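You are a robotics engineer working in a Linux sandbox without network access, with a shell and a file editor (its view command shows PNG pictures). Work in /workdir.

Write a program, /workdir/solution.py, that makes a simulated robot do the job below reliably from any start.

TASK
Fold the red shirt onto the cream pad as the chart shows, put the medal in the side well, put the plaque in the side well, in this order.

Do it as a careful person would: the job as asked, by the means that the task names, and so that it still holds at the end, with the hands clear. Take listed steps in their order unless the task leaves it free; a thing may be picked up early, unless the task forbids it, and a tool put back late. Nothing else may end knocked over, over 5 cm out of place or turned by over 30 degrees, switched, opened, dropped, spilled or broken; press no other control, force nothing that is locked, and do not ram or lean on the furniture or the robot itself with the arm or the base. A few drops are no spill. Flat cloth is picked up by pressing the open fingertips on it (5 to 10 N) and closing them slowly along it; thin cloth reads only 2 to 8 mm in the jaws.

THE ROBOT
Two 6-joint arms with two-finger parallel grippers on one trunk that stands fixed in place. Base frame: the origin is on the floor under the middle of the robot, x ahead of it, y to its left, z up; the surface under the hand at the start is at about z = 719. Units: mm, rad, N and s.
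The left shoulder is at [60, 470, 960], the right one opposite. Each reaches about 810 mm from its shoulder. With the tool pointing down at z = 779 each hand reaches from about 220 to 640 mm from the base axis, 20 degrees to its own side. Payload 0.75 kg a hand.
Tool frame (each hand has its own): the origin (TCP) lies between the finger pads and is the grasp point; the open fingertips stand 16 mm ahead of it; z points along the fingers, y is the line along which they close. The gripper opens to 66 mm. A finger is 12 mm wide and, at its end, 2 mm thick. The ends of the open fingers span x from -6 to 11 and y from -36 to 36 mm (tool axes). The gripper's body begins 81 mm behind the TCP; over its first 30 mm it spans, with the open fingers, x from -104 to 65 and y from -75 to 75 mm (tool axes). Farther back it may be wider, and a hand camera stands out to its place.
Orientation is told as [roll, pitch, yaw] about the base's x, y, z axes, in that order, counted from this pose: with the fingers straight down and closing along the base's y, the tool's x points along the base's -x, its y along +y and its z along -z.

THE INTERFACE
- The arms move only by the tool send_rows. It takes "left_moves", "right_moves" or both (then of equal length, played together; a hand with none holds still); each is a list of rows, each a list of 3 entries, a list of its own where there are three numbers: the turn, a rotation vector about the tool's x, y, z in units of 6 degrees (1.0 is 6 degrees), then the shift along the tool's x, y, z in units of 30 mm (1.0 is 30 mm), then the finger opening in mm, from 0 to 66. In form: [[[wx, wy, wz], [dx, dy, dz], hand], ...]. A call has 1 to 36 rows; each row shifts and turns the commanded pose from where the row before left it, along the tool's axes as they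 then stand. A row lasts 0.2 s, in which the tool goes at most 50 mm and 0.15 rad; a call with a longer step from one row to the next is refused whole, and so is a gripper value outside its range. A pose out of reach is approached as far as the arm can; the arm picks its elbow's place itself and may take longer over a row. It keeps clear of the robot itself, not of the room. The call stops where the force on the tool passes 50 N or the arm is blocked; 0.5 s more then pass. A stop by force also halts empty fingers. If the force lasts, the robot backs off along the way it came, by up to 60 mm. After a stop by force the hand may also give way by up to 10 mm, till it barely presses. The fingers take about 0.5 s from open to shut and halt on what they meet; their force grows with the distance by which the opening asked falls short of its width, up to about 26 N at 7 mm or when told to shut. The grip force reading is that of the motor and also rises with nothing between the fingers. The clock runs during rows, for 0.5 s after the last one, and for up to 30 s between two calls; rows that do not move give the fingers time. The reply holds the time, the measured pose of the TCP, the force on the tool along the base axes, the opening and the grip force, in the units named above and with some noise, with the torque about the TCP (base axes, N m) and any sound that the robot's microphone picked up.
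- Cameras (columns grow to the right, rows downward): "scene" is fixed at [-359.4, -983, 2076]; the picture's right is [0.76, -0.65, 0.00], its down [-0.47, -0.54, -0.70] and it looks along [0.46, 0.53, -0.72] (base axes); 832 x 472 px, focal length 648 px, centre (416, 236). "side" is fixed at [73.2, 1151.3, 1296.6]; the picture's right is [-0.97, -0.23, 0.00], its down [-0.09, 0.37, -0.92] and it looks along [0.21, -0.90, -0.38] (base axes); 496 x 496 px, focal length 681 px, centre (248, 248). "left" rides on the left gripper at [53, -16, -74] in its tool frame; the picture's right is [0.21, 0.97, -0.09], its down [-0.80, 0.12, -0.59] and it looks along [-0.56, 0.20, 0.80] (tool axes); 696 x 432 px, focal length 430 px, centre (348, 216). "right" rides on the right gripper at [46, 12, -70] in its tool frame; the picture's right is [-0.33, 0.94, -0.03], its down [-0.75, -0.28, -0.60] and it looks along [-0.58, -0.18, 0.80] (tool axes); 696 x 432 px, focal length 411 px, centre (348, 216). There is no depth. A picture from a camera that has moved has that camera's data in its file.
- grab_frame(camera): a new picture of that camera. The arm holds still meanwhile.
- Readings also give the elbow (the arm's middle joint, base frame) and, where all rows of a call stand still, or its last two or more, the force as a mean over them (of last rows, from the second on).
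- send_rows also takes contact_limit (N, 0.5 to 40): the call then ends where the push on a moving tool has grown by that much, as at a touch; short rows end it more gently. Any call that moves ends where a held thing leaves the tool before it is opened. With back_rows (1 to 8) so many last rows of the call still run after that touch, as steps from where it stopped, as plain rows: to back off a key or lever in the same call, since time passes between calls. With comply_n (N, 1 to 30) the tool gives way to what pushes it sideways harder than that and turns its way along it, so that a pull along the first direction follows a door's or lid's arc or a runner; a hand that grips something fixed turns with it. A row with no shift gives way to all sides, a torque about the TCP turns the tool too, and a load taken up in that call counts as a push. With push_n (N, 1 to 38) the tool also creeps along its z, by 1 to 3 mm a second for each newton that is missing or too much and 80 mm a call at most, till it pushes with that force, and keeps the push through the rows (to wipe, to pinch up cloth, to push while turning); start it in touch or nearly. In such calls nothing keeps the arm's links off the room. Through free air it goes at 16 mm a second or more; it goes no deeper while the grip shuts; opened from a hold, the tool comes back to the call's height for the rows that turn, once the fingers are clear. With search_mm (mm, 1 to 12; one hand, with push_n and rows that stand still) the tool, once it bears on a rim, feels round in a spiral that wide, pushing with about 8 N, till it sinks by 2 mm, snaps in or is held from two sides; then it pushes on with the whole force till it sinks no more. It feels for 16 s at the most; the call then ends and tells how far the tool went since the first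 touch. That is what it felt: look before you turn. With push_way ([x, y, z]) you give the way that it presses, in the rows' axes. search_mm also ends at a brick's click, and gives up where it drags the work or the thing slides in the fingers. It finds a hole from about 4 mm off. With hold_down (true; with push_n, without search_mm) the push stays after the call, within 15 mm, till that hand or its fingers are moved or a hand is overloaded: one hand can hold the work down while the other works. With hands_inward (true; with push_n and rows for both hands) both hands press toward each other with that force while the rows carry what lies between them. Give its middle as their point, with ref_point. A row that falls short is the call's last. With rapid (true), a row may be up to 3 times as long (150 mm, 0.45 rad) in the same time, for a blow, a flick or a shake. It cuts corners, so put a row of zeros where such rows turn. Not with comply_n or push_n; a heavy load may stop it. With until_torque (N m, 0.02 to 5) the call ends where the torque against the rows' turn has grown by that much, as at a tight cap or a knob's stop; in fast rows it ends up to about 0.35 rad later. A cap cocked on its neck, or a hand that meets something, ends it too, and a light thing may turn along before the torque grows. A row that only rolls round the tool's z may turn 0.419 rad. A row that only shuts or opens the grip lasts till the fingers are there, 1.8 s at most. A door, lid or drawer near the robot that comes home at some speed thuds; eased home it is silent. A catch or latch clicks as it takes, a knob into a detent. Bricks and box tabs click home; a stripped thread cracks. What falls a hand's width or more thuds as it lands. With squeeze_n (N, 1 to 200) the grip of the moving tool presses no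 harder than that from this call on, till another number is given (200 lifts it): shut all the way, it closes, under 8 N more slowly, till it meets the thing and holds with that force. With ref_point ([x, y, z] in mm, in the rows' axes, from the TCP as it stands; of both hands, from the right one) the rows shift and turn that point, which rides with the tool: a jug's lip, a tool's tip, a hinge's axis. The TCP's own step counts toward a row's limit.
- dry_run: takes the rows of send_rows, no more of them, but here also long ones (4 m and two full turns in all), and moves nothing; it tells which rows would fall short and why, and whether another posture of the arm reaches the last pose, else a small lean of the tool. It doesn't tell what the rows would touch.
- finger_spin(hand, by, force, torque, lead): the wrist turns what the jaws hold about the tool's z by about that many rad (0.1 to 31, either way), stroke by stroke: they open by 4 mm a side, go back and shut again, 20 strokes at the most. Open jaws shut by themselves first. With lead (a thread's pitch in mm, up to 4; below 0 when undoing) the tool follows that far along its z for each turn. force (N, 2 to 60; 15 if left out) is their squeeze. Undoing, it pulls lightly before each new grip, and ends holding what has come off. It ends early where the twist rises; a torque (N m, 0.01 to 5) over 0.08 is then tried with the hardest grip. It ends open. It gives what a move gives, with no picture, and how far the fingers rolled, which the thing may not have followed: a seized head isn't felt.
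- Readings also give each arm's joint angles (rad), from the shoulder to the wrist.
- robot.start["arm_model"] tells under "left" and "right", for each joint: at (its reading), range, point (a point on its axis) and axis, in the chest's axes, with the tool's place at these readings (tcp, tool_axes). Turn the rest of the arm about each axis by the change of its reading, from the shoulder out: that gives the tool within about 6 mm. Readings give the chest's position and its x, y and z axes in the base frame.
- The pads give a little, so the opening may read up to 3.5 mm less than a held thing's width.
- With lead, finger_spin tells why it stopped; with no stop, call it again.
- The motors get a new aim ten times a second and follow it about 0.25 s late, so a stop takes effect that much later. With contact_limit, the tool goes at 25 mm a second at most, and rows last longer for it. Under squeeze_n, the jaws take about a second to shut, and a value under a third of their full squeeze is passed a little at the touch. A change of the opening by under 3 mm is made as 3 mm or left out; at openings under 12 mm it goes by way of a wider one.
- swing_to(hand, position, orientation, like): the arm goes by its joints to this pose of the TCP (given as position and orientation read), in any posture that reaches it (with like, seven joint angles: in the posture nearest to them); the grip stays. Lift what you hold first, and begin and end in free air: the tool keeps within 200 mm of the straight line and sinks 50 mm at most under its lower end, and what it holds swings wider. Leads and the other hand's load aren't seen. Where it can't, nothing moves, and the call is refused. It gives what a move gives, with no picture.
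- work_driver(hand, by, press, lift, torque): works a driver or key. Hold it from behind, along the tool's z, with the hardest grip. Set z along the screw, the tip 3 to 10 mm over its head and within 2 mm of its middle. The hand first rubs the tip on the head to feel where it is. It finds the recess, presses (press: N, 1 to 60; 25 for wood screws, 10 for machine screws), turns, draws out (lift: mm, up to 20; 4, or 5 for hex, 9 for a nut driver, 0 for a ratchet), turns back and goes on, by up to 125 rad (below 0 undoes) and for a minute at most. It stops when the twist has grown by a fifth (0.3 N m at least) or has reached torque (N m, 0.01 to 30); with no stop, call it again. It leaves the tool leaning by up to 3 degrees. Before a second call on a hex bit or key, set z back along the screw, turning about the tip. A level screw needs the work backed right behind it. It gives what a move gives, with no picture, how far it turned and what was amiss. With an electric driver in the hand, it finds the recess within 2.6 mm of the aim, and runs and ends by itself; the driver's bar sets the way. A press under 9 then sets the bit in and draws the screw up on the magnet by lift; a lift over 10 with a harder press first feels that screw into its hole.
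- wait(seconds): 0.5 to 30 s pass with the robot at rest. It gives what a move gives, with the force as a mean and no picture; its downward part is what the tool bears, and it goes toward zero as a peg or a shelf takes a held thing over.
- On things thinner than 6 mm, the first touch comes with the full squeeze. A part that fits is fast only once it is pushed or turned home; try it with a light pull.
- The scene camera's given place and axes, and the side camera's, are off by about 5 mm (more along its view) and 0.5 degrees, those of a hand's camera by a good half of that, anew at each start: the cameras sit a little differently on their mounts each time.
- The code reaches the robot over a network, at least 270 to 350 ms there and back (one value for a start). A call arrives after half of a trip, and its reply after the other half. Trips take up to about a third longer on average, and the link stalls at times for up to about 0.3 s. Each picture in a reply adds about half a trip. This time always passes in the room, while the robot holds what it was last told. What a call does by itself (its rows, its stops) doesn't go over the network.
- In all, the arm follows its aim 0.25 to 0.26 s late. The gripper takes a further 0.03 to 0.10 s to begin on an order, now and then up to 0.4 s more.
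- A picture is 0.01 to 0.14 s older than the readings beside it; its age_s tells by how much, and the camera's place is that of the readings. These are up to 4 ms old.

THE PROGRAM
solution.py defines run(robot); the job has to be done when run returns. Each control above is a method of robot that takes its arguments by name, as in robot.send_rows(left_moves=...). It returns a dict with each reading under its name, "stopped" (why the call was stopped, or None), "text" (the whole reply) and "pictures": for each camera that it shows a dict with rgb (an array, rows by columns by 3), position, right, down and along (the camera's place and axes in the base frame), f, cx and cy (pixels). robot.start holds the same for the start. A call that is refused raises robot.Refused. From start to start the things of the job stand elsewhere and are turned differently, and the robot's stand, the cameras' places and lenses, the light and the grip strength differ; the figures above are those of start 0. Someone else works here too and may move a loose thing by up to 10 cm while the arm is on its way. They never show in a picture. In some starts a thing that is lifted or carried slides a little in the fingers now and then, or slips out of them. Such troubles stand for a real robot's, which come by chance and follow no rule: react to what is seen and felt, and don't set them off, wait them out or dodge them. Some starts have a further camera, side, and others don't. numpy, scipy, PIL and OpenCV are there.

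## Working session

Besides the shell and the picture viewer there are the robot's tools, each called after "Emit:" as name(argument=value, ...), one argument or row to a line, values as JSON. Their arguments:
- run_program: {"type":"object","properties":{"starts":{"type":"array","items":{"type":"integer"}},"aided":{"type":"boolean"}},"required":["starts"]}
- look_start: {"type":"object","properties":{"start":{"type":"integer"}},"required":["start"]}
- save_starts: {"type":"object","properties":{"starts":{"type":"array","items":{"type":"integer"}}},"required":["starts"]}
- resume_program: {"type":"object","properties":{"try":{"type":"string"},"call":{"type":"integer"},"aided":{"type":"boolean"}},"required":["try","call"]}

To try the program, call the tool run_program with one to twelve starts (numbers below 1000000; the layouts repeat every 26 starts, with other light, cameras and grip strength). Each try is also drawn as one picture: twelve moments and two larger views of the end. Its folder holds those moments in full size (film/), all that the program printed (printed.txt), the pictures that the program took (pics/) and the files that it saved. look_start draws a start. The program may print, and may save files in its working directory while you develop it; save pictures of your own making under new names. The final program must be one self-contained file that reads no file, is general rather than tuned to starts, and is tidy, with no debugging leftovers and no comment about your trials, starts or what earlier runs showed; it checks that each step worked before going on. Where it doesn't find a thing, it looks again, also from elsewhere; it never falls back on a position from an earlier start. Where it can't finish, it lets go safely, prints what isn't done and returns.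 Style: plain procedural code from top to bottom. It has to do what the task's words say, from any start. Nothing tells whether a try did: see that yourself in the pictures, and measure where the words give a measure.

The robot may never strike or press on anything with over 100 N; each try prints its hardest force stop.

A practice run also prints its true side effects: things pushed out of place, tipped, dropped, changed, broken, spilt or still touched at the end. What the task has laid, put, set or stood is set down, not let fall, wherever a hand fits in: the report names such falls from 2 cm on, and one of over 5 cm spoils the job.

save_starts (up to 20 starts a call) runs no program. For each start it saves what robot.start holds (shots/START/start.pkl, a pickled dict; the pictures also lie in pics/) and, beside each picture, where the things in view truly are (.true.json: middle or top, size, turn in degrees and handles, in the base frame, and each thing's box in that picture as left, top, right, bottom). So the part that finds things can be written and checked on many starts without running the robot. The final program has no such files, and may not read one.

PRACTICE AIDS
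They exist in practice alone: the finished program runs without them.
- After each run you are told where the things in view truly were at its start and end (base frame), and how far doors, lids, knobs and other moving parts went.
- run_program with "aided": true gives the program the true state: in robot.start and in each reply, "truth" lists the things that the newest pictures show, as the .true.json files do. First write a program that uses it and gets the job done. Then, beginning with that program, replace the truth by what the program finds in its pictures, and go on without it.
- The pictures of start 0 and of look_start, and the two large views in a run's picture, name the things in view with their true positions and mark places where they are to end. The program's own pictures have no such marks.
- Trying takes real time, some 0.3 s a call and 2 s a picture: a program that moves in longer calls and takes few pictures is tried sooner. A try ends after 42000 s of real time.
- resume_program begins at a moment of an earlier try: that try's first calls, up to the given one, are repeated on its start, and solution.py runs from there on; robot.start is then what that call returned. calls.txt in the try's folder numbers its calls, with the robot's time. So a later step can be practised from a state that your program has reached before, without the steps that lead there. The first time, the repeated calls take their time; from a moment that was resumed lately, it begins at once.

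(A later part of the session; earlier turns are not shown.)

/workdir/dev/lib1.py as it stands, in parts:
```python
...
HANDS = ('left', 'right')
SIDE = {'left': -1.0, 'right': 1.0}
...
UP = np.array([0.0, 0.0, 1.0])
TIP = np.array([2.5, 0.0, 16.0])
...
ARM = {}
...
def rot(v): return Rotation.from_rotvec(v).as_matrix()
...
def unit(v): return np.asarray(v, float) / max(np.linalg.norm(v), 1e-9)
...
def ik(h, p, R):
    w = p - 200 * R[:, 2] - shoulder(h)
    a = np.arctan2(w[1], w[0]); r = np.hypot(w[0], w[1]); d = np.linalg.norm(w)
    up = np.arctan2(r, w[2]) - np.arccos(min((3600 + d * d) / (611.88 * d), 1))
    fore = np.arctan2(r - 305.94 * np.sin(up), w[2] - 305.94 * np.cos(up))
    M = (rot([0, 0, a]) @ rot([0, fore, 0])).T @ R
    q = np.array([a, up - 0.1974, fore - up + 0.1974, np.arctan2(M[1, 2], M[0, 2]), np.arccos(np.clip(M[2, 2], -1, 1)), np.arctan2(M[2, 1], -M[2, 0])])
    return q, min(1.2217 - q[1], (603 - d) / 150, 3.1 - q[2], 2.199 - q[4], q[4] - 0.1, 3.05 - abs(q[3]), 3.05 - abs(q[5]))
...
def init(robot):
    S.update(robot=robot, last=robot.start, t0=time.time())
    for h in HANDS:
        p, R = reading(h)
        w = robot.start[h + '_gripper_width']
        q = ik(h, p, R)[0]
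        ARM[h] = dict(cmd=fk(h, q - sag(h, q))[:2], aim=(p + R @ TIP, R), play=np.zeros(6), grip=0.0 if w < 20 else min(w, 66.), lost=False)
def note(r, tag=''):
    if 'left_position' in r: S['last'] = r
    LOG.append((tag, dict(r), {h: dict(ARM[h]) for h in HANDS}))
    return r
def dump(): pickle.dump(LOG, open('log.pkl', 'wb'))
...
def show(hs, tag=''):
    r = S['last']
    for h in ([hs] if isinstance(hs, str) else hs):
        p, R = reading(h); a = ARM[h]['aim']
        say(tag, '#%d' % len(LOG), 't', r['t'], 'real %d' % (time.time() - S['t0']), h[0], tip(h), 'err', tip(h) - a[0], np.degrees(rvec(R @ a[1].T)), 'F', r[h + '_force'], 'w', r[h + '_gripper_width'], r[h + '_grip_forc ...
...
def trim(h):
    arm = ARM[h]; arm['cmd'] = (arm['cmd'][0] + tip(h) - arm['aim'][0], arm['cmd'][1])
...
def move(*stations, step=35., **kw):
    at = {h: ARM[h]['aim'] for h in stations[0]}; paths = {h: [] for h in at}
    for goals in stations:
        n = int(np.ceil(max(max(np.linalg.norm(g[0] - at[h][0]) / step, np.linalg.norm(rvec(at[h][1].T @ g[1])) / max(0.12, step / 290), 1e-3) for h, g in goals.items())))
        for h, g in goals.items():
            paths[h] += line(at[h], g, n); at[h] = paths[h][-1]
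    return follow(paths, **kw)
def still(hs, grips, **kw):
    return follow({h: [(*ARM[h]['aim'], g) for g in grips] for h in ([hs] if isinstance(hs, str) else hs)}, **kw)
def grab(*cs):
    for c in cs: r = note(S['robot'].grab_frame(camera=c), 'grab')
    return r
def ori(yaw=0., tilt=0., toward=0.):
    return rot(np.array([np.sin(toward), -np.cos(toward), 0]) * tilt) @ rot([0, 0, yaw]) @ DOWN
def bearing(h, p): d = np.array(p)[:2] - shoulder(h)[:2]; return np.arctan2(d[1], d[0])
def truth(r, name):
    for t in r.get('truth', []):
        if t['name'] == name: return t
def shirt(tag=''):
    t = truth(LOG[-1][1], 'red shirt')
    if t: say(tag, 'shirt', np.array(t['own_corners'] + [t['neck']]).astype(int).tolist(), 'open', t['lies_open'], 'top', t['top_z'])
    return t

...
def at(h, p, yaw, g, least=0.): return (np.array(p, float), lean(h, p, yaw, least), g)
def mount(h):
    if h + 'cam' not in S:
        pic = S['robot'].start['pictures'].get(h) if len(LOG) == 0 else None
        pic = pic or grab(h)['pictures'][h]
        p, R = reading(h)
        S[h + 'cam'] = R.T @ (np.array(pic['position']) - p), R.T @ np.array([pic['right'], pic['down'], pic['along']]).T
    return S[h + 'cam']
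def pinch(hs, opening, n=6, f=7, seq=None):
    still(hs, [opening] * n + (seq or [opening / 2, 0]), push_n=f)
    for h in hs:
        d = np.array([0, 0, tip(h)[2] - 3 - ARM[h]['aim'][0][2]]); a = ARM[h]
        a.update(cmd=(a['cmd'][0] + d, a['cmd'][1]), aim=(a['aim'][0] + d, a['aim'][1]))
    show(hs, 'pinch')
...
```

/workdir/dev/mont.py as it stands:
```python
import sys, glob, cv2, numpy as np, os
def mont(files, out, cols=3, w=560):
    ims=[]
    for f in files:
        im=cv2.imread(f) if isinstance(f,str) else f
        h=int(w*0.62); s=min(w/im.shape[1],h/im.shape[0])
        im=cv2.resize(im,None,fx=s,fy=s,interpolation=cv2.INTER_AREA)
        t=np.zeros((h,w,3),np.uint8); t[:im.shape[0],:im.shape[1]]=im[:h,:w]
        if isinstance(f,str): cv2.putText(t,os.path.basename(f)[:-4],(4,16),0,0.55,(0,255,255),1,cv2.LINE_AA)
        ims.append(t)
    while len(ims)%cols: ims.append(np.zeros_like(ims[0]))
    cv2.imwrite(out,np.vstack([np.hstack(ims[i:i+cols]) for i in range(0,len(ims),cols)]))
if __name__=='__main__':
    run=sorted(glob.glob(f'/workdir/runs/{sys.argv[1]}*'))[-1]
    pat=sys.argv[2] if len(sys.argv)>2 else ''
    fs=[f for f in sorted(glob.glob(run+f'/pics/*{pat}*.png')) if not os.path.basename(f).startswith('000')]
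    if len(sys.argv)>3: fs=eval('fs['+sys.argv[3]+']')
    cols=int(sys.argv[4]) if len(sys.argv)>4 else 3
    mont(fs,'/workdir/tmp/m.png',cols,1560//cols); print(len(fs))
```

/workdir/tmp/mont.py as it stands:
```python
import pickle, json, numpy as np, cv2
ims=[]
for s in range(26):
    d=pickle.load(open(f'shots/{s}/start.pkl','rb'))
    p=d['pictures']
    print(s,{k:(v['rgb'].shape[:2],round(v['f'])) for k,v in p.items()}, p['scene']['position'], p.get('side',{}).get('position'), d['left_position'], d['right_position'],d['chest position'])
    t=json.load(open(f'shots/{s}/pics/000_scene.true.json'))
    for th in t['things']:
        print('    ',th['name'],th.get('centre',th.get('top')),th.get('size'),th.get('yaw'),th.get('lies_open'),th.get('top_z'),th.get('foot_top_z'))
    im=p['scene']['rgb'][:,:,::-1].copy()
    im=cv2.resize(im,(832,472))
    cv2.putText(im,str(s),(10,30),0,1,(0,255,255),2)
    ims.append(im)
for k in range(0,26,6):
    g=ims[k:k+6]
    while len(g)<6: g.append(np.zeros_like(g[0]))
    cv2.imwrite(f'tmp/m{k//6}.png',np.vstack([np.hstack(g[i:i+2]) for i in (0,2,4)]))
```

Emit:
run_program(
  starts=[8,24,13,4,20,14],
  aided=true,
)

```text
start 8: the program ran to its end; ended at 28 s after 10 calls; force stops 0; side effects: shirt is still touched; picture: runs/008_start8/film.png
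truly, at the start (base frame, mm): red shirt middle [399.0, -20.0, 746.0], its own corners (two of the hem, then the upper outer ends) [[344.0, -24.0, 727.0], [405.0, -16.0, 726.0], [408.0, -90.0, 726.0], [400.0, 103.0, 726.0]], the middle of its top edge [455.0, -4.0, 726.0], 22% lying open; medal middle [324.0, -254.0, 735.0], turned -107.0 degrees; side well top [395.0, 351.0, 730.0], turned -89.0 degrees; plaque middle [437.0, -257.0, 733.0], turned -157.0 degrees; shadow box middle [392.0, 461.0, 740.0], turned -89.0 degrees
truly, at the end (base frame, mm): red shirt middle [447.0, 36.0, 765.0], its own corners (two of the hem, then the upper outer ends) [[481.0, -33.0, 748.0], [426.0, -11.0, 726.0], [506.0, -59.0, 726.0], [439.0, 248.0, 871.0]], the middle of its top edge [459.0, 91.0, 726.0], 31% lying open; medal middle [324.0, -254.0, 735.0], turned -107.0 degrees; side well top [395.0, 351.0, 730.0], turned -89.0 degrees; plaque middle [437.0, -257.0, 733.0], turned -157.0 degrees; shadow box middle [392.0, 461.0, 740.0], turned -89.0 degrees; pad middle [391.0, 504.0, 738.0]; large picture frame middle [679.0, 522.0, 732.0], turned 93.0 degrees; grey frame glass middle [679.0, 522.0, 731.0], turned 93.0 degrees; spotted backing board middle [679.0, 522.0, 729.0], turned 93.0 degrees

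start 24: the program ran to its end; ended at 28 s after 10 calls; force stops 0; side effects: shirt is still touched; picture: runs/008_start24/film.png
truly, at the start (base frame, mm): red shirt middle [517.0, 45.0, 735.0], its own corners (two of the hem, then the upper outer ends) [[466.0, 22.0, 716.0], [521.0, 51.0, 715.0], [549.0, -17.0, 715.0], [473.0, 160.0, 715.0]], the middle of its top edge [563.0, 80.0, 715.0], 22% lying open; medal middle [389.0, -242.0, 722.0], turned -114.0 degrees; side well top [562.0, 307.0, 719.0], turned -93.0 degrees; plaque middle [538.0, -277.0, 722.0], turned -96.0 degrees
truly, at the end (base frame, mm): red shirt middle [465.0, 101.0, 768.0], its own corners (two of the hem, then the upper outer ends) [[390.0, 145.0, 727.0], [489.0, -23.0, 715.0], [432.0, 15.0, 715.0], [442.0, 232.0, 855.0]], the middle of its top edge [445.0, 30.0, 740.0], 19% lying open; medal middle [389.0, -242.0, 722.0], turned -114.0 degrees; side well top [562.0, 307.0, 719.0], turned -93.0 degrees; plaque middle [538.0, -277.0, 722.0], turned -96.0 degrees; shadow box middle [568.0, 417.0, 729.0], turned -93.0 degrees; pad middle [570.0, 460.0, 727.0]

start 13: the program ran to its end; ended at 31 s after 10 calls; force stops 0; side effects: shirt is still touched; picture: runs/008_start13/film.png
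truly, at the start (base frame, mm): red shirt middle [410.0, -79.0, 743.0], its own corners (two of the hem, then the upper outer ends) [[378.0, -124.0, 724.0], [411.0, -71.0, 723.0], [469.0, -116.0, 723.0], [315.0, 0.0, 723.0]], the middle of its top edge [433.0, -25.0, 723.0], 22% lying open; medal middle [380.0, -294.0, 731.0], turned -61.0 degrees; side well top [365.0, 305.0, 728.0], turned -81.0 degrees; plaque middle [498.0, -309.0, 731.0], turned 19.0 degrees
truly, at the end (base frame, mm): red shirt middle [442.0, 24.0, 759.0], its own corners (two of the hem, then the upper outer ends) [[472.0, -33.0, 740.0], [407.0, -24.0, 723.0], [508.0, -55.0, 723.0], [432.0, 239.0, 862.0]], the middle of its top edge [414.0, 67.0, 723.0], 32% lying open; medal middle [380.0, -294.0, 731.0], turned -61.0 degrees; side well top [365.0, 305.0, 728.0], turned -81.0 degrees; plaque middle [498.0, -309.0, 731.0], turned 19.0 degrees; shadow box middle [348.0, 414.0, 738.0], turned -81.0 degrees; pad middle [341.0, 456.0, 736.0]; large picture frame middle [612.0, 511.0, 729.0], turned 100.0 degrees; grey frame glass middle [612.0, 511.0, 728.0], turned 100.0 degrees; spotted backing board middle [612.0, 511.0, 726.0], turned 100.0 degrees

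start 4: the program ran to its end; ended at 29 s after 10 calls; force stops 0; side effects: shirt is still touched; picture: runs/008_start4/film.png
truly, at the start (base frame, mm): red shirt middle [380.0, 11.0, 743.0], its own corners (two of the hem, then the upper outer ends) [[325.0, 7.0, 724.0], [386.0, 15.0, 723.0], [389.0, -58.0, 722.0], [379.0, 135.0, 723.0]], the middle of its top edge [436.0, 28.0, 723.0], 22% lying open; medal middle [336.0, -367.0, 730.0], turned -87.0 degrees; side well top [343.0, 331.0, 727.0], turned -86.0 degrees; plaque middle [427.0, -358.0, 730.0], turned -157.0 degrees
truly, at the end (base frame, mm): red shirt middle [452.0, 147.0, 803.0], its own corners (two of the hem, then the upper outer ends) [[395.0, 164.0, 798.0], [373.0, 124.0, 734.0], [509.0, 14.0, 725.0], [430.0, 236.0, 858.0]], the middle of its top edge [451.0, 76.0, 723.0], 19% lying open; medal middle [336.0, -367.0, 730.0], turned -87.0 degrees; side well top [343.0, 331.0, 727.0], turned -86.0 degrees; plaque middle [427.0, -358.0, 730.0], turned -157.0 degrees; shadow box middle [334.0, 442.0, 737.0], turned -86.0 degrees; pad middle [331.0, 484.0, 735.0]; large picture frame middle [641.0, 479.0, 729.0], turned 96.0 degrees; grey frame glass middle [641.0, 479.0, 728.0], turned 96.0 degrees; spotted backing board middle [641.0, 479.0, 726.0], turned 96.0 degrees

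start 20: the program ran to its end; ended at 25 s after 10 calls; force stops 0; side effects: shirt is still touched; picture: runs/008_start20/film.png
truly, at the start (base frame, mm): red shirt middle [392.0, -164.0, 735.0], its own corners (two of the hem, then the upper outer ends) [[336.0, -162.0, 716.0], [398.0, -161.0, 715.0], [392.0, -234.0, 714.0], [406.0, -42.0, 715.0]], the middle of its top edge [449.0, -155.0, 715.0], 22% lying open; medal middle [351.0, -366.0, 722.0], turned -94.0 degrees; side well top [519.0, 235.0, 719.0], turned -101.0 degrees; plaque middle [482.0, -394.0, 721.0], turned 78.0 degrees
truly, at the end (base frame, mm): red shirt middle [449.0, 129.0, 797.0], its own corners (two of the hem, then the upper outer ends) [[405.0, 131.0, 784.0], [404.0, 48.0, 743.0], [496.0, -14.0, 714.0], [427.0, 222.0, 853.0]], the middle of its top edge [426.0, 58.0, 730.0], 17% lying open; medal middle [351.0, -366.0, 722.0], turned -94.0 degrees; side well top [519.0, 235.0, 719.0], turned -101.0 degrees; plaque middle [482.0, -394.0, 721.0], turned 78.0 degrees; shadow box middle [540.0, 344.0, 729.0], turned -101.0 degrees; pad middle [548.0, 386.0, 727.0]; large picture frame middle [824.0, 319.0, 720.0], turned 79.0 degrees; grey frame glass middle [824.0, 319.0, 720.0], turned 79.0 degrees; spotted backing board middle [824.0, 319.0, 718.0], turned 79.0 degrees
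truly, parts that move: spray bottle trigger turns from 0 (shut) to 20 (open) degrees: -0 at the start, -0 to -0 on the way, -0 at the end

start 14: the program ran to its end; ended at 23 s after 10 calls; force stops 0; side effects: shirt is still touched; picture: runs/008_start14/film.png
truly, at the start (base frame, mm): red shirt middle [363.0, -75.0, 742.0], its own corners (two of the hem, then the upper outer ends) [[312.0, -96.0, 723.0], [368.0, -70.0, 722.0], [393.0, -139.0, 721.0], [325.0, 42.0, 721.0]], the middle of its top edge [411.0, -43.0, 722.0], 22% lying open; medal middle [281.0, -328.0, 729.0], turned -106.0 degrees; side well top [342.0, 272.0, 726.0], turned -87.0 degrees; plaque middle [407.0, -362.0, 728.0], turned -106.0 degrees; spray bottle trigger middle [537.0, -803.0, 1085.0], turned to -0.0 degrees (shut 0.0, open 20.0); spray bottle middle [573.0, -799.0, 995.0], turned 7.0 degrees; shadow box middle [337.0, 382.0, 736.0], turned -87.0 degrees
truly, at the end (base frame, mm): red shirt middle [427.0, 39.0, 759.0], its own corners (two of the hem, then the upper outer ends) [[442.0, 8.0, 721.0], [411.0, -41.0, 721.0], [523.0, -22.0, 721.0], [440.0, 244.0, 873.0]], the middle of its top edge [404.0, 79.0, 721.0], 28% lying open; medal middle [281.0, -328.0, 729.0], turned -106.0 degrees; side well top [342.0, 272.0, 726.0], turned -87.0 degrees; plaque middle [407.0, -362.0, 728.0], turned -106.0 degrees; shadow box middle [337.0, 382.0, 736.0], turned -87.0 degrees; pad middle [335.0, 425.0, 734.0]; large picture frame middle [638.0, 419.0, 727.0], turned 92.0 degrees; grey frame glass middle [638.0, 419.0, 726.0], turned 92.0 degrees; spotted backing board middle [638.0, 419.0, 724.0], turned 92.0 degrees; picture frame middle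 [867.0, 141.0, 825.0], turned -99.0 degrees; white frame pane middle [871.0, 141.0, 823.0], turned -99.0 degrees
truly, parts that move: spray bottle trigger turns from 0 (shut) to 20 (open) degrees: -0 at the start, -0 to -0 on the way, -0 at the end
```

```bash
cd /workdir; cat > dev/m.py <<'E'
import sys, glob, os, cv2
sys.path.insert(0,'/workdir/dev')
from mont import mont
ims=[]
for run in sorted(glob.glob(f'/workdir/runs/{sys.argv[1]}*')):
    fs=[f for f in sorted(glob.glob(run+'/'+sys.argv[2]+'.png')) if not os.path.basename(f).startswith('000')]
    for f in eval('fs['+sys.argv[3]+']'):
        im=cv2.imread(f); cv2.putText(im,run.split('start')[-1]+' '+os.path.basename(f)[:-4],(4,24),0,0.9,(0,255,255),2,cv2.LINE_AA); ims.append(im)
cols=int(sys.argv[4]); mont(ims,'/workdir/tmp/m.png',cols,(int(sys.argv[5]) if len(sys.argv)>5 else 1500)//cols); print(len(ims))
E
grep -hE "pinch|laid|hang|UNRE|NO LEAN" runs/008*/out.txt | cut -c1-170; python3 dev/m.py 008 'pics/*right' : 4
```

```text
pinch #3 t 15.9 real 162 l [322.1 -19.8 726.9] err [0.5 1.3 3. ] [-0.1 -0.2 -0.4] F [-2.4, 3.6, 8.6] w 4.9 7.7 
hang shirt [[473, -30, 925], [415, 7, 778], [500, -63, 804], [441, -36, 1245], [467, 36, 1027]] open 0.15 top 1268.0
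hang shirt [[465, -32, 926], [407, -39, 777], [505, -48, 806], [441, -38, 1246], [428, 28, 1027]] open 0.15 top 1269.0
NO LEAN left [440. 280. 842.]
UNREACHABLE left [440.  225.  874.5] -0.049795021674728546
UNREACHABLE left [440.  252.5 858.2] -0.00244109191362496
UNREACHABLE left [440. 280. 842.] -0.07832988808549146
laid shirt [[472, -33, 740], [407, -24, 723], [508, -55, 723], [432, 239, 862], [414, 67, 723]] open 0.32 top 882.0
laid shirt [[472, -33, 740], [407, -24, 723], [508, -55, 723], [432, 239, 862], [414, 67, 723]] open 0.32 top 882.0
pinch #3 t 7.3 real 30 l [330.6  28.1 719. ] err [11.4  6.9  3. ] [-0.  -0.7  0.6] F [2.3, 2.8, 7.9] w 2.3 32.9 
hang shirt [[483, -66, 921], [415, -37, 766], [545, -7, 807], [442, -26, 1249], [459, -25, 1016]] open 0.15 top 1263.0
hang shirt [[465, -54, 919], [405, -37, 768], [522, -16, 804], [443, -27, 1251], [447, -16, 1019]] open 0.14 top 1265.0
NO LEAN left [440. 280. 840.]
UNREACHABLE left [440.  225.  872.5] -0.05394317413404107
UNREACHABLE left [440. 280. 840.] -0.07876064226891843
laid shirt [[443, 8, 721], [411, -42, 721], [523, -22, 721], [437, 243, 872], [404, 78, 721]] open 0.28 top 883.0
laid shirt [[442, 8, 721], [411, -41, 721], [523, -22, 721], [440, 244, 873], [404, 79, 721]] open 0.28 top 884.0
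pinch #3 t 9.1 real 63 l [398.5 -63.5 722. ] err [ 6.4 -5.2  3. ] [-0.5 -0.7  0.2] F [-0.7, 2.7, 7.3] w 9.0 26.8 
hang shirt [[398, -117, 1181], [429, -181, 1106], [523, -114, 959], [434, -45, 1224], [428, -123, 1048]] open 0.13 top 1291.0
hang shirt [[397, -116, 1182], [428, -181, 1107], [498, -121, 957], [435, -45, 1224], [424, -123, 1048]] open 0.12 top 1291.0
NO LEAN left [440. 280. 833.]
UNREACHABLE left [440.  225.  865.5] -0.06111151513658574
UNREACHABLE left [440. 280. 833.] -0.08005991518423183
laid shirt [[405, 131, 784], [404, 48, 742], [496, -14, 714], [427, 222, 853], [426, 58, 730]] open 0.18 top 908.0
laid shirt [[405, 131, 784], [404, 48, 743], [496, -14, 714], [427, 222, 853], [426, 58, 730]] open 0.17 top 908.0
pinch #3 t 12.0 real 113 l [472.2 139.4 717.2] err [4.  0.6 3. ] [-0.3 -0.4 -0.1] F [-0.8, 1.7, 8.7] w 5.1 5.2 
hang shirt [[371, -92, 1121], [481, -122, 929], [441, -15, 866], [440, -43, 1238], [429, -92, 1017]] open 0.11 top 1272.0
hang shirt [[374, -88, 1120], [482, -104, 927], [430, -12, 865], [441, -43, 1239], [430, -84, 1017]] open 0.1 top 1273.0
NO LEAN left [440. 280. 833.]
UNREACHABLE left [440.  225.  865.5] -0.06111151513658289
UNREACHABLE left [440. 280. 833.] -0.08005991518423139
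laid shirt [[390, 145, 727], [489, -22, 715], [431, 15, 715], [442, 232, 855], [445, 30, 740]] open 0.19 top 884.0
laid shirt [[390, 145, 727], [489, -23, 715], [432, 15, 715], [442, 232, 855], [445, 30, 740]] open 0.19 top 884.0
pinch #3 t 12.6 real 126 l [372.  117.5 726.2] err [4.8 1.6 3. ] [-0.1 -0.3  0. ] F [-0.1, 0.6, 8.3] w 7.0 12.1 
hang shirt [[396, -107, 1204], [395, -162, 1131], [515, -101, 979], [438, -42, 1243], [427, -83, 1054]] open 0.13 top 1302.0
hang shirt [[395, -108, 1206], [399, -164, 1131], [512, -94, 979], [438, -42, 1244], [424, -80, 1055]] open 0.13 top 1303.0
NO LEAN left [440. 280. 841.]
UNREACHABLE left [440.  225.  873.5] -0.051954988577124016
UNREACHABLE left [440. 280. 841.] -0.07854902326417346
laid shirt [[395, 163, 798], [373, 122, 735], [509, 14, 725], [431, 236, 858], [451, 76, 723]] open 0.19 top 911.0
laid shirt [[395, 164, 798], [373, 124, 734], [509, 14, 725], [430, 236, 858], [451, 76, 723]] open 0.19 top 911.0
pinch #3 t 12.4 real 87 l [390.8  85.6 725.7] err [3.  0.5 3. ] [-0.1 -0.4 -0.3] F [0.3, 0.7, 8.4] w 4.0 6.2 
hang shirt [[485, -97, 944], [448, -16, 790], [535, -71, 822], [442, -34, 1257], [450, 12, 1034]] open 0.14 top 1277.0
hang shirt [[479, -74, 940], [417, -4, 791], [503, -41, 817], [443, -35, 1257], [434, 26, 1041]] open 0.13 top 1278.0
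NO LEAN left [440. 280. 845.]
UNREACHABLE left [440.  225.  877.5] -0.04248286239410714
UNREACHABLE left [440.  252.5 861.2] -0.01314249765480896
UNREACHABLE left [440. 280. 845.] -0.07762326321779867
laid shirt [[481, -33, 748], [426, -11, 726], [506, -59, 726], [439, 247, 871], [459, 91, 726]] open 0.31 top 890.0
laid shirt [[481, -33, 748], [426, -11, 726], [506, -59, 726], [439, 248, 871], [459, 91, 726]] open 0.31 top 889.0
12
```

View /workdir/tmp/m.png

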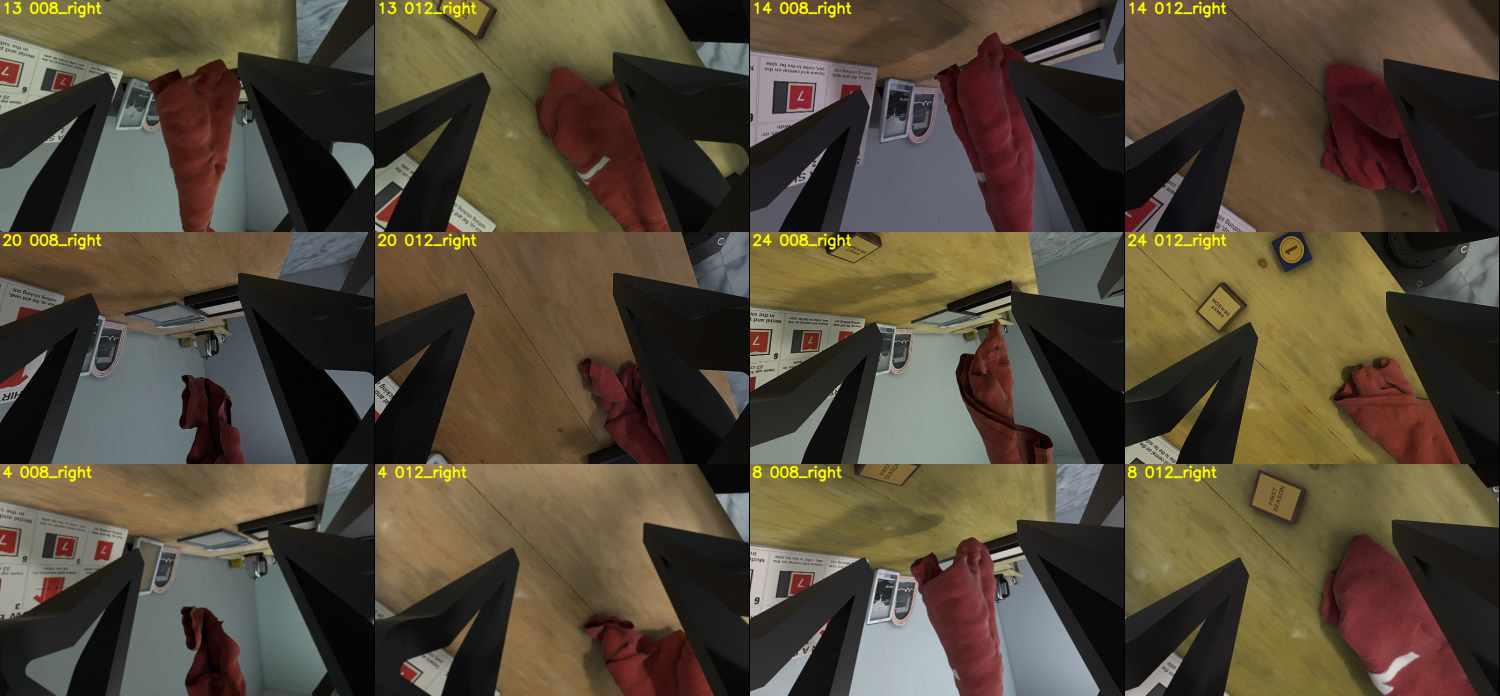

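```bash
cd /workdir; python3 - <<'E'
s=open('dev/lib1.py').read()
old=s[s.index("    q = np.array([a, up - 0.1974"):s.index("def sag")]
new='''    k = 1.0 if M[0, 2] >= 0 else -1.0
    q = np.array([a, up - 0.1974, fore - up + 0.1974, np.arctan2(k * M[1, 2], k * M[0, 2]), k * np.arccos(np.clip(M[2, 2], -1, 1)), np.arctan2(k * M[2, 1], -k * M[2, 0])])
    return q, min(1.2217 - q[1], (603 - d) / 150, 3.1 - q[2], 2.199 - q[4], q[4] + 1.8, 1.3 - abs(q[3]), 3.05 - abs(q[5]))
'''
open('dev/lib1.py','w').write(s.replace(old,new))
E
cat runs/008_start8/calls.txt
cat > dev/e6.py <<'E'
def run(robot):
    init(robot); z=725
    r=note(robot.wait(seconds=0.5)); sh=shirt()
    D=np.array(sh['own_corners'][1])+[0,0,15]; b=bearing('right',D); R=ori(b,1.1,b)
    move({'right':(D-R[:,2]*100,R,66)}); show('right'); trim('right'); grab('right')
    D=np.array(shirt()['own_corners'][1])+[0,0,15]
    move({'right':(D+R[:,2]*18,R,66)}); show('right'); grab('right')
    still('right',[0]); show('right')
    def two(x,hz,w,yaw=0.,y=0,g=0):
        o={}
        for h in HANDS:
            p=np.array([x,y,z+hz])+rot([0,0,yaw])@[0,-SIDE[h]*w/2,0]
            o[h]=at(h,p,SIDE[h]*0.9,g)
        return o
    move(two(470,400,400),two(520,380,470)); show(HANDS); shirt(); grab('scene','side')
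    move(two(620,340,470),two(540,230,470),two(330,20,470)); show(HANDS); shirt(); grab('scene')
    still('left',[40])
    move({'left':(ARM['left']['aim'][0]+[0,20,80],ARM['left']['aim'][1],66)},{'left':(np.array([400,120,z+330.]),ori(-1.0,-0.25,-1.0),66)},step=45); show('left'); shirt()
    grab('left','scene')
    dump()
E
cat dev/lib1.py dev/e6.py > solution.py
```

```text
1 3.0 s send_rows
2 4.5 s send_rows
3 12.4 s send_rows
4 15.9 s send_rows
5 19.2 s send_rows
6 19.5 s grab_frame
7 24.5 s send_rows
8 26.9 s send_rows
9 27.3 s grab_frame
10 27.8 s grab_frame
```

Emit:
resume_program(
  try="008_start8",
  call=5,
  aided=true,
)

```text
start 8: the program ran to its end; ended at 43 s after 15 calls; force stops 0; side effects: none; picture: runs/009_start8/film.png
truly, at the start (base frame, mm): red shirt middle [399.0, -20.0, 746.0], its own corners (two of the hem, then the upper outer ends) [[344.0, -24.0, 727.0], [405.0, -16.0, 726.0], [408.0, -90.0, 726.0], [400.0, 103.0, 726.0]], the middle of its top edge [455.0, -4.0, 726.0], 22% lying open; medal middle [324.0, -254.0, 735.0], turned -107.0 degrees; side well top [395.0, 351.0, 730.0], turned -89.0 degrees; plaque middle [437.0, -257.0, 733.0], turned -157.0 degrees; shadow box middle [392.0, 461.0, 740.0], turned -89.0 degrees
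truly, at the end (base frame, mm): red shirt middle [490.0, 188.0, 744.0], its own corners (two of the hem, then the upper outer ends) [[562.0, 139.0, 736.0], [434.0, 140.0, 726.0], [512.0, 99.0, 726.0], [324.0, 235.0, 730.0]], the middle of its top edge [575.0, 270.0, 774.0], 27% lying open; medal middle [377.0, -308.0, 735.0], turned -108.0 degrees; plaque middle [437.0, -257.0, 733.0], turned -157.0 degrees
```

```bash
cd /workdir; cat $(ls -d runs/* | tail -1)/out.txt | cut -c1-220;  python3 dev/m.py 009 'pics/*' : 3
```

```text
 shirt [[482, -76, 941], [417, -11, 790], [504, -44, 817], [443, -35, 1257], [432, 24, 1040]] open 0.14 top 1278.0
UNREACHABLE right [ 338.3 -305.6  894.3] -0.1895851146465397
UNREACHABLE right [ 341.7 -273.5  888. ] -0.10886928509427851
 #2 t 23.4 real 14 r [358.5 -86.4 848.8] err [-3.8 -5.  -1.6] [0.9 2.1 0.8] F [-0.5, -1.5, 0.6] w 65.9 0.0 {'right hand out of reach, approached as far as the arm can': 'row 10 (row 10: joint 4, 6 at its end (1 is at the
 shirt [[485, -79, 942], [419, -20, 789], [506, -48, 818], [443, -35, 1257], [431, 21, 1039]] open 0.13 top 1278.0
 #4 t 25.7 real 23 r [426.   -6.2 798. ] err [-2.9  1.2  2.2] [1.2 2.3 1.2] F [-1.1, -1.1, 1.5] w 65.9 0.0 
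 #6 t 27.7 real 31 r [426.3  -5.8 796.6] err [-2.6  1.5  0.8] [1.2 2.4 1. ] F [-1.5, -1.7, 1.4] w 0.0 21.5 
 #7 t 32.0 real 51 l [ 517.9  232.6 1100.5] err [-2.1 -2.4 -4.5] [0.4 0.4 0.1] F [-5.1, 2.5, -3.9] w 3.8 6.4 
 #7 t 32.0 real 51 r [ 532.7 -238.3 1098.2] err [12.7 -3.3 -6.8] [1.2 2.  0.5] F [1.9, 1.0, 1.2] w 0.0 22.0 
 shirt [[531, 137, 781], [430, 135, 726], [512, 98, 726], [514, 238, 1100], [527, 269, 855]] open 0.16 top 1118.0
 #10 t 37.3 real 79 l [323.4 231.2 743.1] err [-6.6 -3.8 -1.9] [0.3 0.6 0.7] F [0.7, 0.0, 0.2] w 3.8 6.2 
 #10 t 37.3 real 79 r [ 326.2 -236.8  745.4] err [-3.8 -1.8  0.4] [0.9 2.7 0.6] F [1.1, -0.8, 1.3] w 0.0 22.1 
 shirt [[560, 140, 737], [434, 140, 726], [512, 99, 726], [320, 237, 744], [568, 270, 779]] open 0.26 top 786.0
UNREACHABLE left [ 400.  120. 1055.] -0.12706628841965628
 #13 t 41.8 real 96 l [ 386.1  129.3 1040.7] err [-13.9   9.3 -14.3] [-0.2 -0.1  0.3] F [-3.5, 4.7, -1.4] w 65.7 0.1 {'left hand out of reach, approached as far as the arm can': 'row 9 (row 9: joint 5 at its end (1 is at
 shirt [[562, 139, 736], [434, 140, 726], [512, 99, 726], [324, 235, 730], [575, 270, 774]] open 0.27 top 783.0
7
```

View /workdir/tmp/m.png

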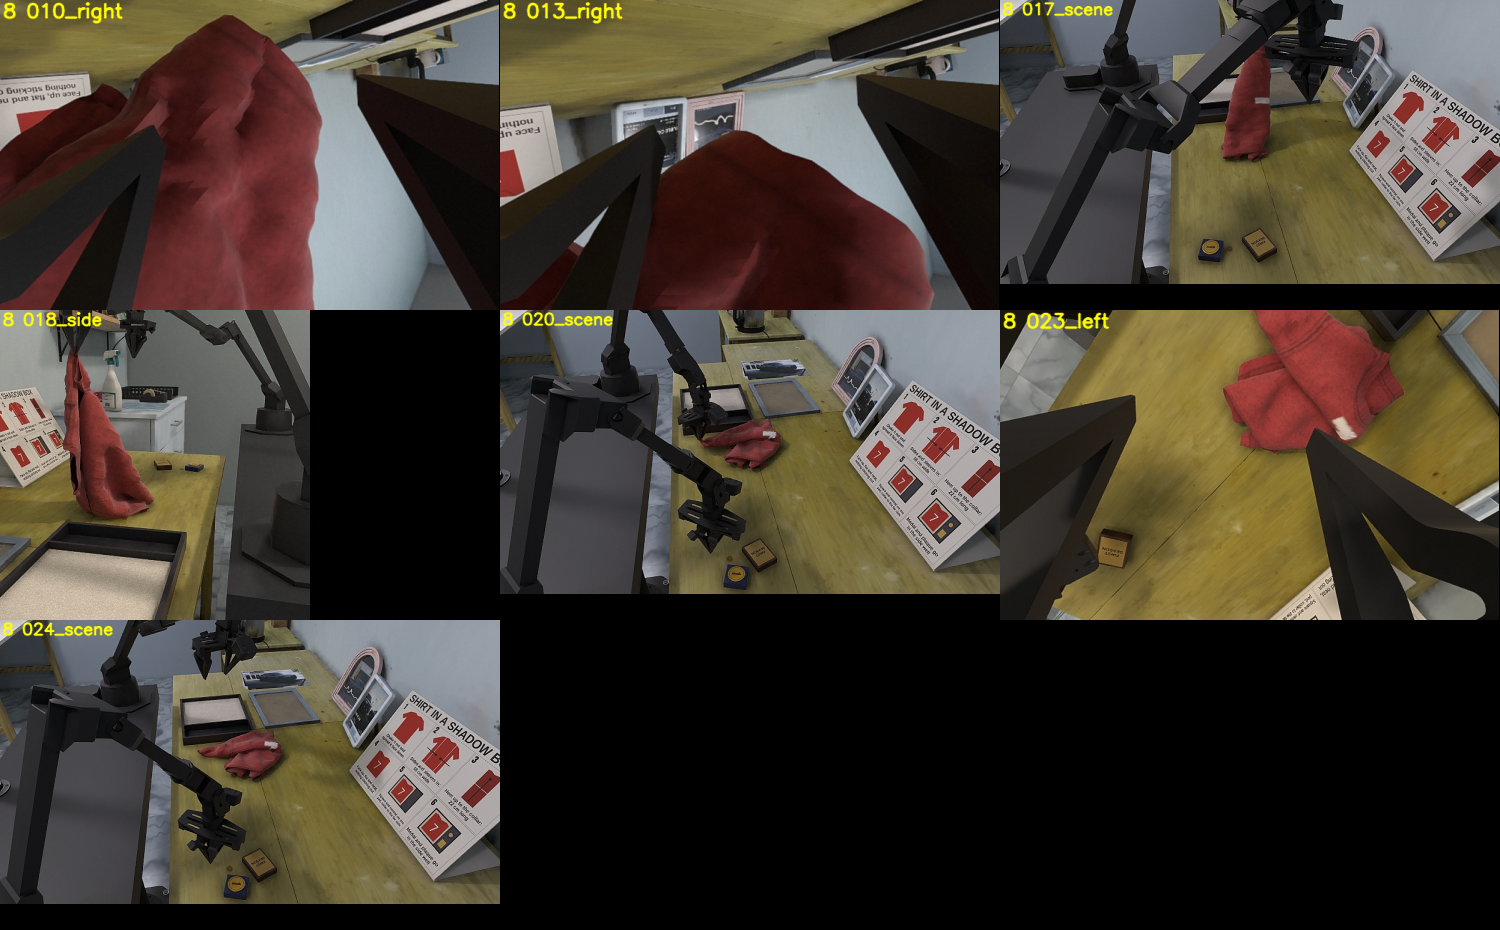

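```bash
cd /workdir; cat >> dev/lib1.py <<'E'
def view(h, target, height=420., yaw=None):
    """pose that puts the target between the fingers in the picture, as straight down as the arm allows"""
    cp, cR = mount(h); ray = unit(cR @ [0, -0.12, 1]); target = np.array(target, float); b = bearing(h, target)
    for t in np.arange(0, 1, 0.04):
        d = ori(0, t, b)[:, 2]; R = ori(b if yaw is None else yaw); v = R @ ray
        R = rot(unit(np.cross(v, d)) * np.arccos(v @ d)) @ R
        p = target - d * height - R @ cp
        if ik(h, p, R)[1] > 0.08: return p + R @ TIP, R, 66
def rel(h, d, g=None):
    return (ARM[h]['aim'][0] + d, ARM[h]['aim'][1], ARM[h]['grip'] if g is None else g)
E
cat > dev/e6.py <<'E'
def run(robot):
    init(robot); z=725
    b=-0.9
    move({'left':at('left',[430,-100,z+490],b,0)},{'left':at('left',[430,60,z+400],b,0)},{'left':at('left',[430,320,z+200],b,0)},step=40); shirt('laid')
    move({'right':view('right',[430,0,z],350)},step=45); grab('right','scene'); shirt()
    dump()
E
cat dev/lib1.py dev/e6.py > solution.py
```

```text
(no output)
```

Emit:
resume_program(
  try="008_start8",
  call=5,
  aided=true,
)

```text
start 8: the program ran to its end; ended at 28 s after 5 calls; force stops 0; side effects: shirt is still touched; picture: runs/010_start8/film.png
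truly, at the start (base frame, mm): red shirt middle [399.0, -20.0, 746.0], its own corners (two of the hem, then the upper outer ends) [[344.0, -24.0, 727.0], [405.0, -16.0, 726.0], [408.0, -90.0, 726.0], [400.0, 103.0, 726.0]], the middle of its top edge [455.0, -4.0, 726.0], 22% lying open; medal middle [324.0, -254.0, 735.0], turned -107.0 degrees; side well top [395.0, 351.0, 730.0], turned -89.0 degrees; plaque middle [437.0, -257.0, 733.0], turned -157.0 degrees; shadow box middle [392.0, 461.0, 740.0], turned -89.0 degrees
truly, at the end (base frame, mm): red shirt middle [435.0, 112.0, 773.0], its own corners (two of the hem, then the upper outer ends) [[452.0, 53.0, 743.0], [435.0, 2.0, 726.0], [486.0, -11.0, 726.0], [419.0, 320.0, 921.0]], the middle of its top edge [458.0, 172.0, 726.0], 30% lying open; medal middle [324.0, -254.0, 735.0], turned -107.0 degrees; side well top [395.0, 351.0, 730.0], turned -89.0 degrees; plaque middle [437.0, -257.0, 733.0], turned -157.0 degrees; shadow box middle [392.0, 461.0, 740.0], turned -89.0 degrees; pad middle [391.0, 504.0, 738.0]; large picture frame middle [679.0, 522.0, 732.0], turned 93.0 degrees; grey frame glass middle [679.0, 522.0, 731.0], turned 93.0 degrees; spotted backing board middle [679.0, 522.0, 729.0], turned 93.0 degrees
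```

```bash
cd /workdir; cat $(ls -d runs/* | tail -1)/out.txt | cut -c1-220;  python3 dev/m.py 010 'pics/*' 1: 2 1200; tail -3 runs/010*/calls.txt
```

```text
laid shirt [[452, 53, 743], [435, 3, 726], [486, -11, 726], [420, 319, 922], [458, 172, 726]] open 0.3 top 939.0
 shirt [[452, 53, 743], [435, 2, 726], [486, -11, 726], [419, 320, 921], [458, 172, 726]] open 0.3 top 938.0
2
8 26.5 s send_rows
9 26.9 s grab_frame
10 27.4 s grab_frame
```

View /workdir/tmp/m.png

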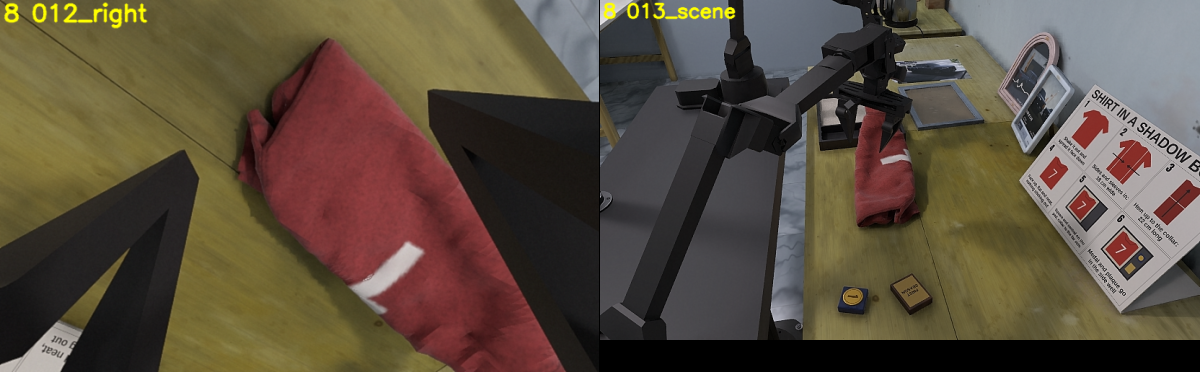

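```bash
cd /workdir; cat > dev/e5.py <<'E'
def run(robot):
    init(robot); mount('left'); mount('right')
    z=truth(robot.start,'medal')['foot_top_z'][0]
    sh=truth(robot.start,'red shirt'); c=np.array(sh['centre']); c[2]=z
    d=np.array(sh['own_corners'][3])-c; psi=np.arctan2(d[1],d[0])-np.pi/2; H=rot([0,0,psi])
    p=c+H@[-6,114,0]; yaw=psi-np.pi/2
    move({'left':at('left',p+100*UP,yaw,50,.2),'right':view('right',c+H@[0,-90,0],380)},step=45)
    move({'left':at('left',p+6*UP,yaw,50,.2)}); show('left'); grab('left','right')
    pinch(['left'],50,n=3,seq=[0])
    for dy,dz in((150,170),(220,260),(260,290)):
        move({'left':at('left',c+H@[0,dy,dz],yaw,0,.2)}); shirt(); grab('right')
    dump()
E
cat dev/lib1.py dev/e5.py > solution.py
```

```text
(no output)
```

Emit:
run_program(
  starts=[8,24,4],
  aided=true,
)

```text
start 8: the program ran to its end; ended at 15 s after 11 calls; force stops 0; side effects: shirt is still touched; picture: runs/011_start8/film.png
truly, at the start (base frame, mm): red shirt middle [399.0, -20.0, 746.0], its own corners (two of the hem, then the upper outer ends) [[344.0, -24.0, 727.0], [405.0, -16.0, 726.0], [408.0, -90.0, 726.0], [400.0, 103.0, 726.0]], the middle of its top edge [455.0, -4.0, 726.0], 22% lying open; medal middle [324.0, -254.0, 735.0], turned -107.0 degrees; side well top [395.0, 351.0, 730.0], turned -89.0 degrees; plaque middle [437.0, -257.0, 733.0], turned -157.0 degrees; shadow box middle [392.0, 461.0, 740.0], turned -89.0 degrees
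truly, at the end (base frame, mm): red shirt middle [387.0, 142.0, 808.0], its own corners (two of the hem, then the upper outer ends) [[357.0, 127.0, 726.0], [422.0, 116.0, 726.0], [447.0, -28.0, 738.0], [400.0, 242.0, 1030.0]], the middle of its top edge [469.0, 202.0, 798.0], 29% lying open; medal middle [324.0, -254.0, 735.0], turned -107.0 degrees; plaque middle [437.0, -257.0, 733.0], turned -157.0 degrees; shadow box middle [392.0, 461.0, 740.0], turned -89.0 degrees; pad middle [391.0, 504.0, 738.0]

start 24: the program ran to its end; ended at 18 s after 11 calls; force stops 0; side effects: shirt is still touched; picture: runs/011_start24/film.png
truly, at the start (base frame, mm): red shirt middle [517.0, 45.0, 735.0], its own corners (two of the hem, then the upper outer ends) [[466.0, 22.0, 716.0], [521.0, 51.0, 715.0], [549.0, -17.0, 715.0], [473.0, 160.0, 715.0]], the middle of its top edge [563.0, 80.0, 715.0], 22% lying open; medal middle [389.0, -242.0, 722.0], turned -114.0 degrees; side well top [562.0, 307.0, 719.0], turned -93.0 degrees; plaque middle [538.0, -277.0, 722.0], turned -96.0 degrees
truly, at the end (base frame, mm): red shirt middle [451.0, 176.0, 786.0], its own corners (two of the hem, then the upper outer ends) [[422.0, 149.0, 715.0], [489.0, 149.0, 715.0], [584.0, 39.0, 716.0], [423.0, 296.0, 1001.0]], the middle of its top edge [506.0, 265.0, 773.0], 31% lying open; medal middle [389.0, -242.0, 722.0], turned -114.0 degrees; side well top [562.0, 307.0, 719.0], turned -93.0 degrees; plaque middle [538.0, -277.0, 722.0], turned -96.0 degrees; shadow box middle [568.0, 417.0, 729.0], turned -93.0 degrees; pad middle [570.0, 460.0, 727.0]

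start 4: the program ran to its end; ended at 18 s after 11 calls; force stops 0; side effects: shirt is still touched; picture: runs/011_start4/film.png
truly, at the start (base frame, mm): red shirt middle [380.0, 11.0, 743.0], its own corners (two of the hem, then the upper outer ends) [[325.0, 7.0, 724.0], [386.0, 15.0, 723.0], [389.0, -58.0, 722.0], [379.0, 135.0, 723.0]], the middle of its top edge [436.0, 28.0, 723.0], 22% lying open; medal middle [336.0, -367.0, 730.0], turned -87.0 degrees; side well top [343.0, 331.0, 727.0], turned -86.0 degrees; plaque middle [427.0, -358.0, 730.0], turned -157.0 degrees
truly, at the end (base frame, mm): red shirt middle [368.0, 162.0, 796.0], its own corners (two of the hem, then the upper outer ends) [[333.0, 139.0, 723.0], [401.0, 129.0, 723.0], [431.0, -9.0, 735.0], [381.0, 280.0, 1011.0]], the middle of its top edge [453.0, 224.0, 781.0], 31% lying open; medal middle [336.0, -367.0, 730.0], turned -87.0 degrees; side well top [343.0, 331.0, 727.0], turned -86.0 degrees; plaque middle [427.0, -358.0, 730.0], turned -157.0 degrees; shadow box middle [334.0, 442.0, 737.0], turned -86.0 degrees; pad middle [331.0, 484.0, 735.0]
```

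```bash
cd /workdir; cat runs/011*/out.txt | cut -c1-170; python3 dev/m.py 011 'pics/*' : 5 1750
```

```text
 #2 t 3.8 real 4 l [471.6 152.9 717.8] err [ 1.   3.5 -1.2] [ 0.4  0.4 -0.1] F [-2.4, 2.2, 3.0] w 49.9 0.0 
pinch #5 t 11.2 real 38 l [472.8 148.1 715.3] err [ 2.1 -1.2  3. ] [-0.2 -0.1 -0. ] F [-5.1, 4.3, 9.6] w 4.3 11.7 
 shirt [[465, 23, 715], [519, 52, 715], [549, -17, 715], [462, 193, 880], [534, 95, 717]] open 0.24 top 896.0
 shirt [[441, 60, 715], [508, 85, 715], [554, -12, 715], [438, 261, 971], [531, 209, 749]] open 0.31 top 987.0
 shirt [[423, 143, 715], [490, 145, 715], [586, 34, 716], [424, 296, 1001], [505, 261, 773]] open 0.32 top 1017.0
 #2 t 4.4 real 4 l [372.1 125.6 727.3] err [-1.   0.6  0.3] [ 0.2  0.1 -0.1] F [-1.6, 2.2, 6.7] w 50.0 0.0 
pinch #5 t 11.9 real 55 l [373.3 124.7 724.1] err [ 0.3 -0.3  3. ] [-0.1  0.  -0.2] F [-2.6, 2.2, 8.2] w 3.7 9.5 
 shirt [[323, 15, 723], [386, 17, 723], [389, -58, 722], [380, 169, 890], [415, 52, 727]] open 0.24 top 905.0
 shirt [[320, 38, 723], [388, 54, 723], [393, -51, 724], [382, 239, 980], [453, 153, 756]] open 0.32 top 995.0
 shirt [[332, 133, 723], [400, 124, 723], [432, -16, 733], [381, 280, 1011], [454, 219, 781]] open 0.31 top 1027.0
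 #2 t 4.6 real 3 l [392.4  94.7 729.6] err [-1.6  0.6 -1.4] [ 0.3  0.3 -0.4] F [-0.3, -0.7, 0.4] w 50.0 0.1 
pinch #5 t 7.8 real 17 l [388.8 100.4 726.6] err [-5.1  6.3  3. ] [1.  1.3 0. ] F [1.4, -1.9, -1.2] w 3.1 29.3 
 shirt [[341, -16, 726], [405, -14, 726], [408, -90, 726], [399, 133, 909], [436, 19, 726]] open 0.24 top 923.0
 shirt [[341, 31, 726], [409, 47, 726], [425, -76, 733], [401, 203, 998], [471, 147, 769]] open 0.29 top 1013.0
 shirt [[356, 121, 726], [422, 109, 726], [446, -33, 739], [400, 242, 1030], [470, 197, 798]] open 0.29 top 1044.0
15
```

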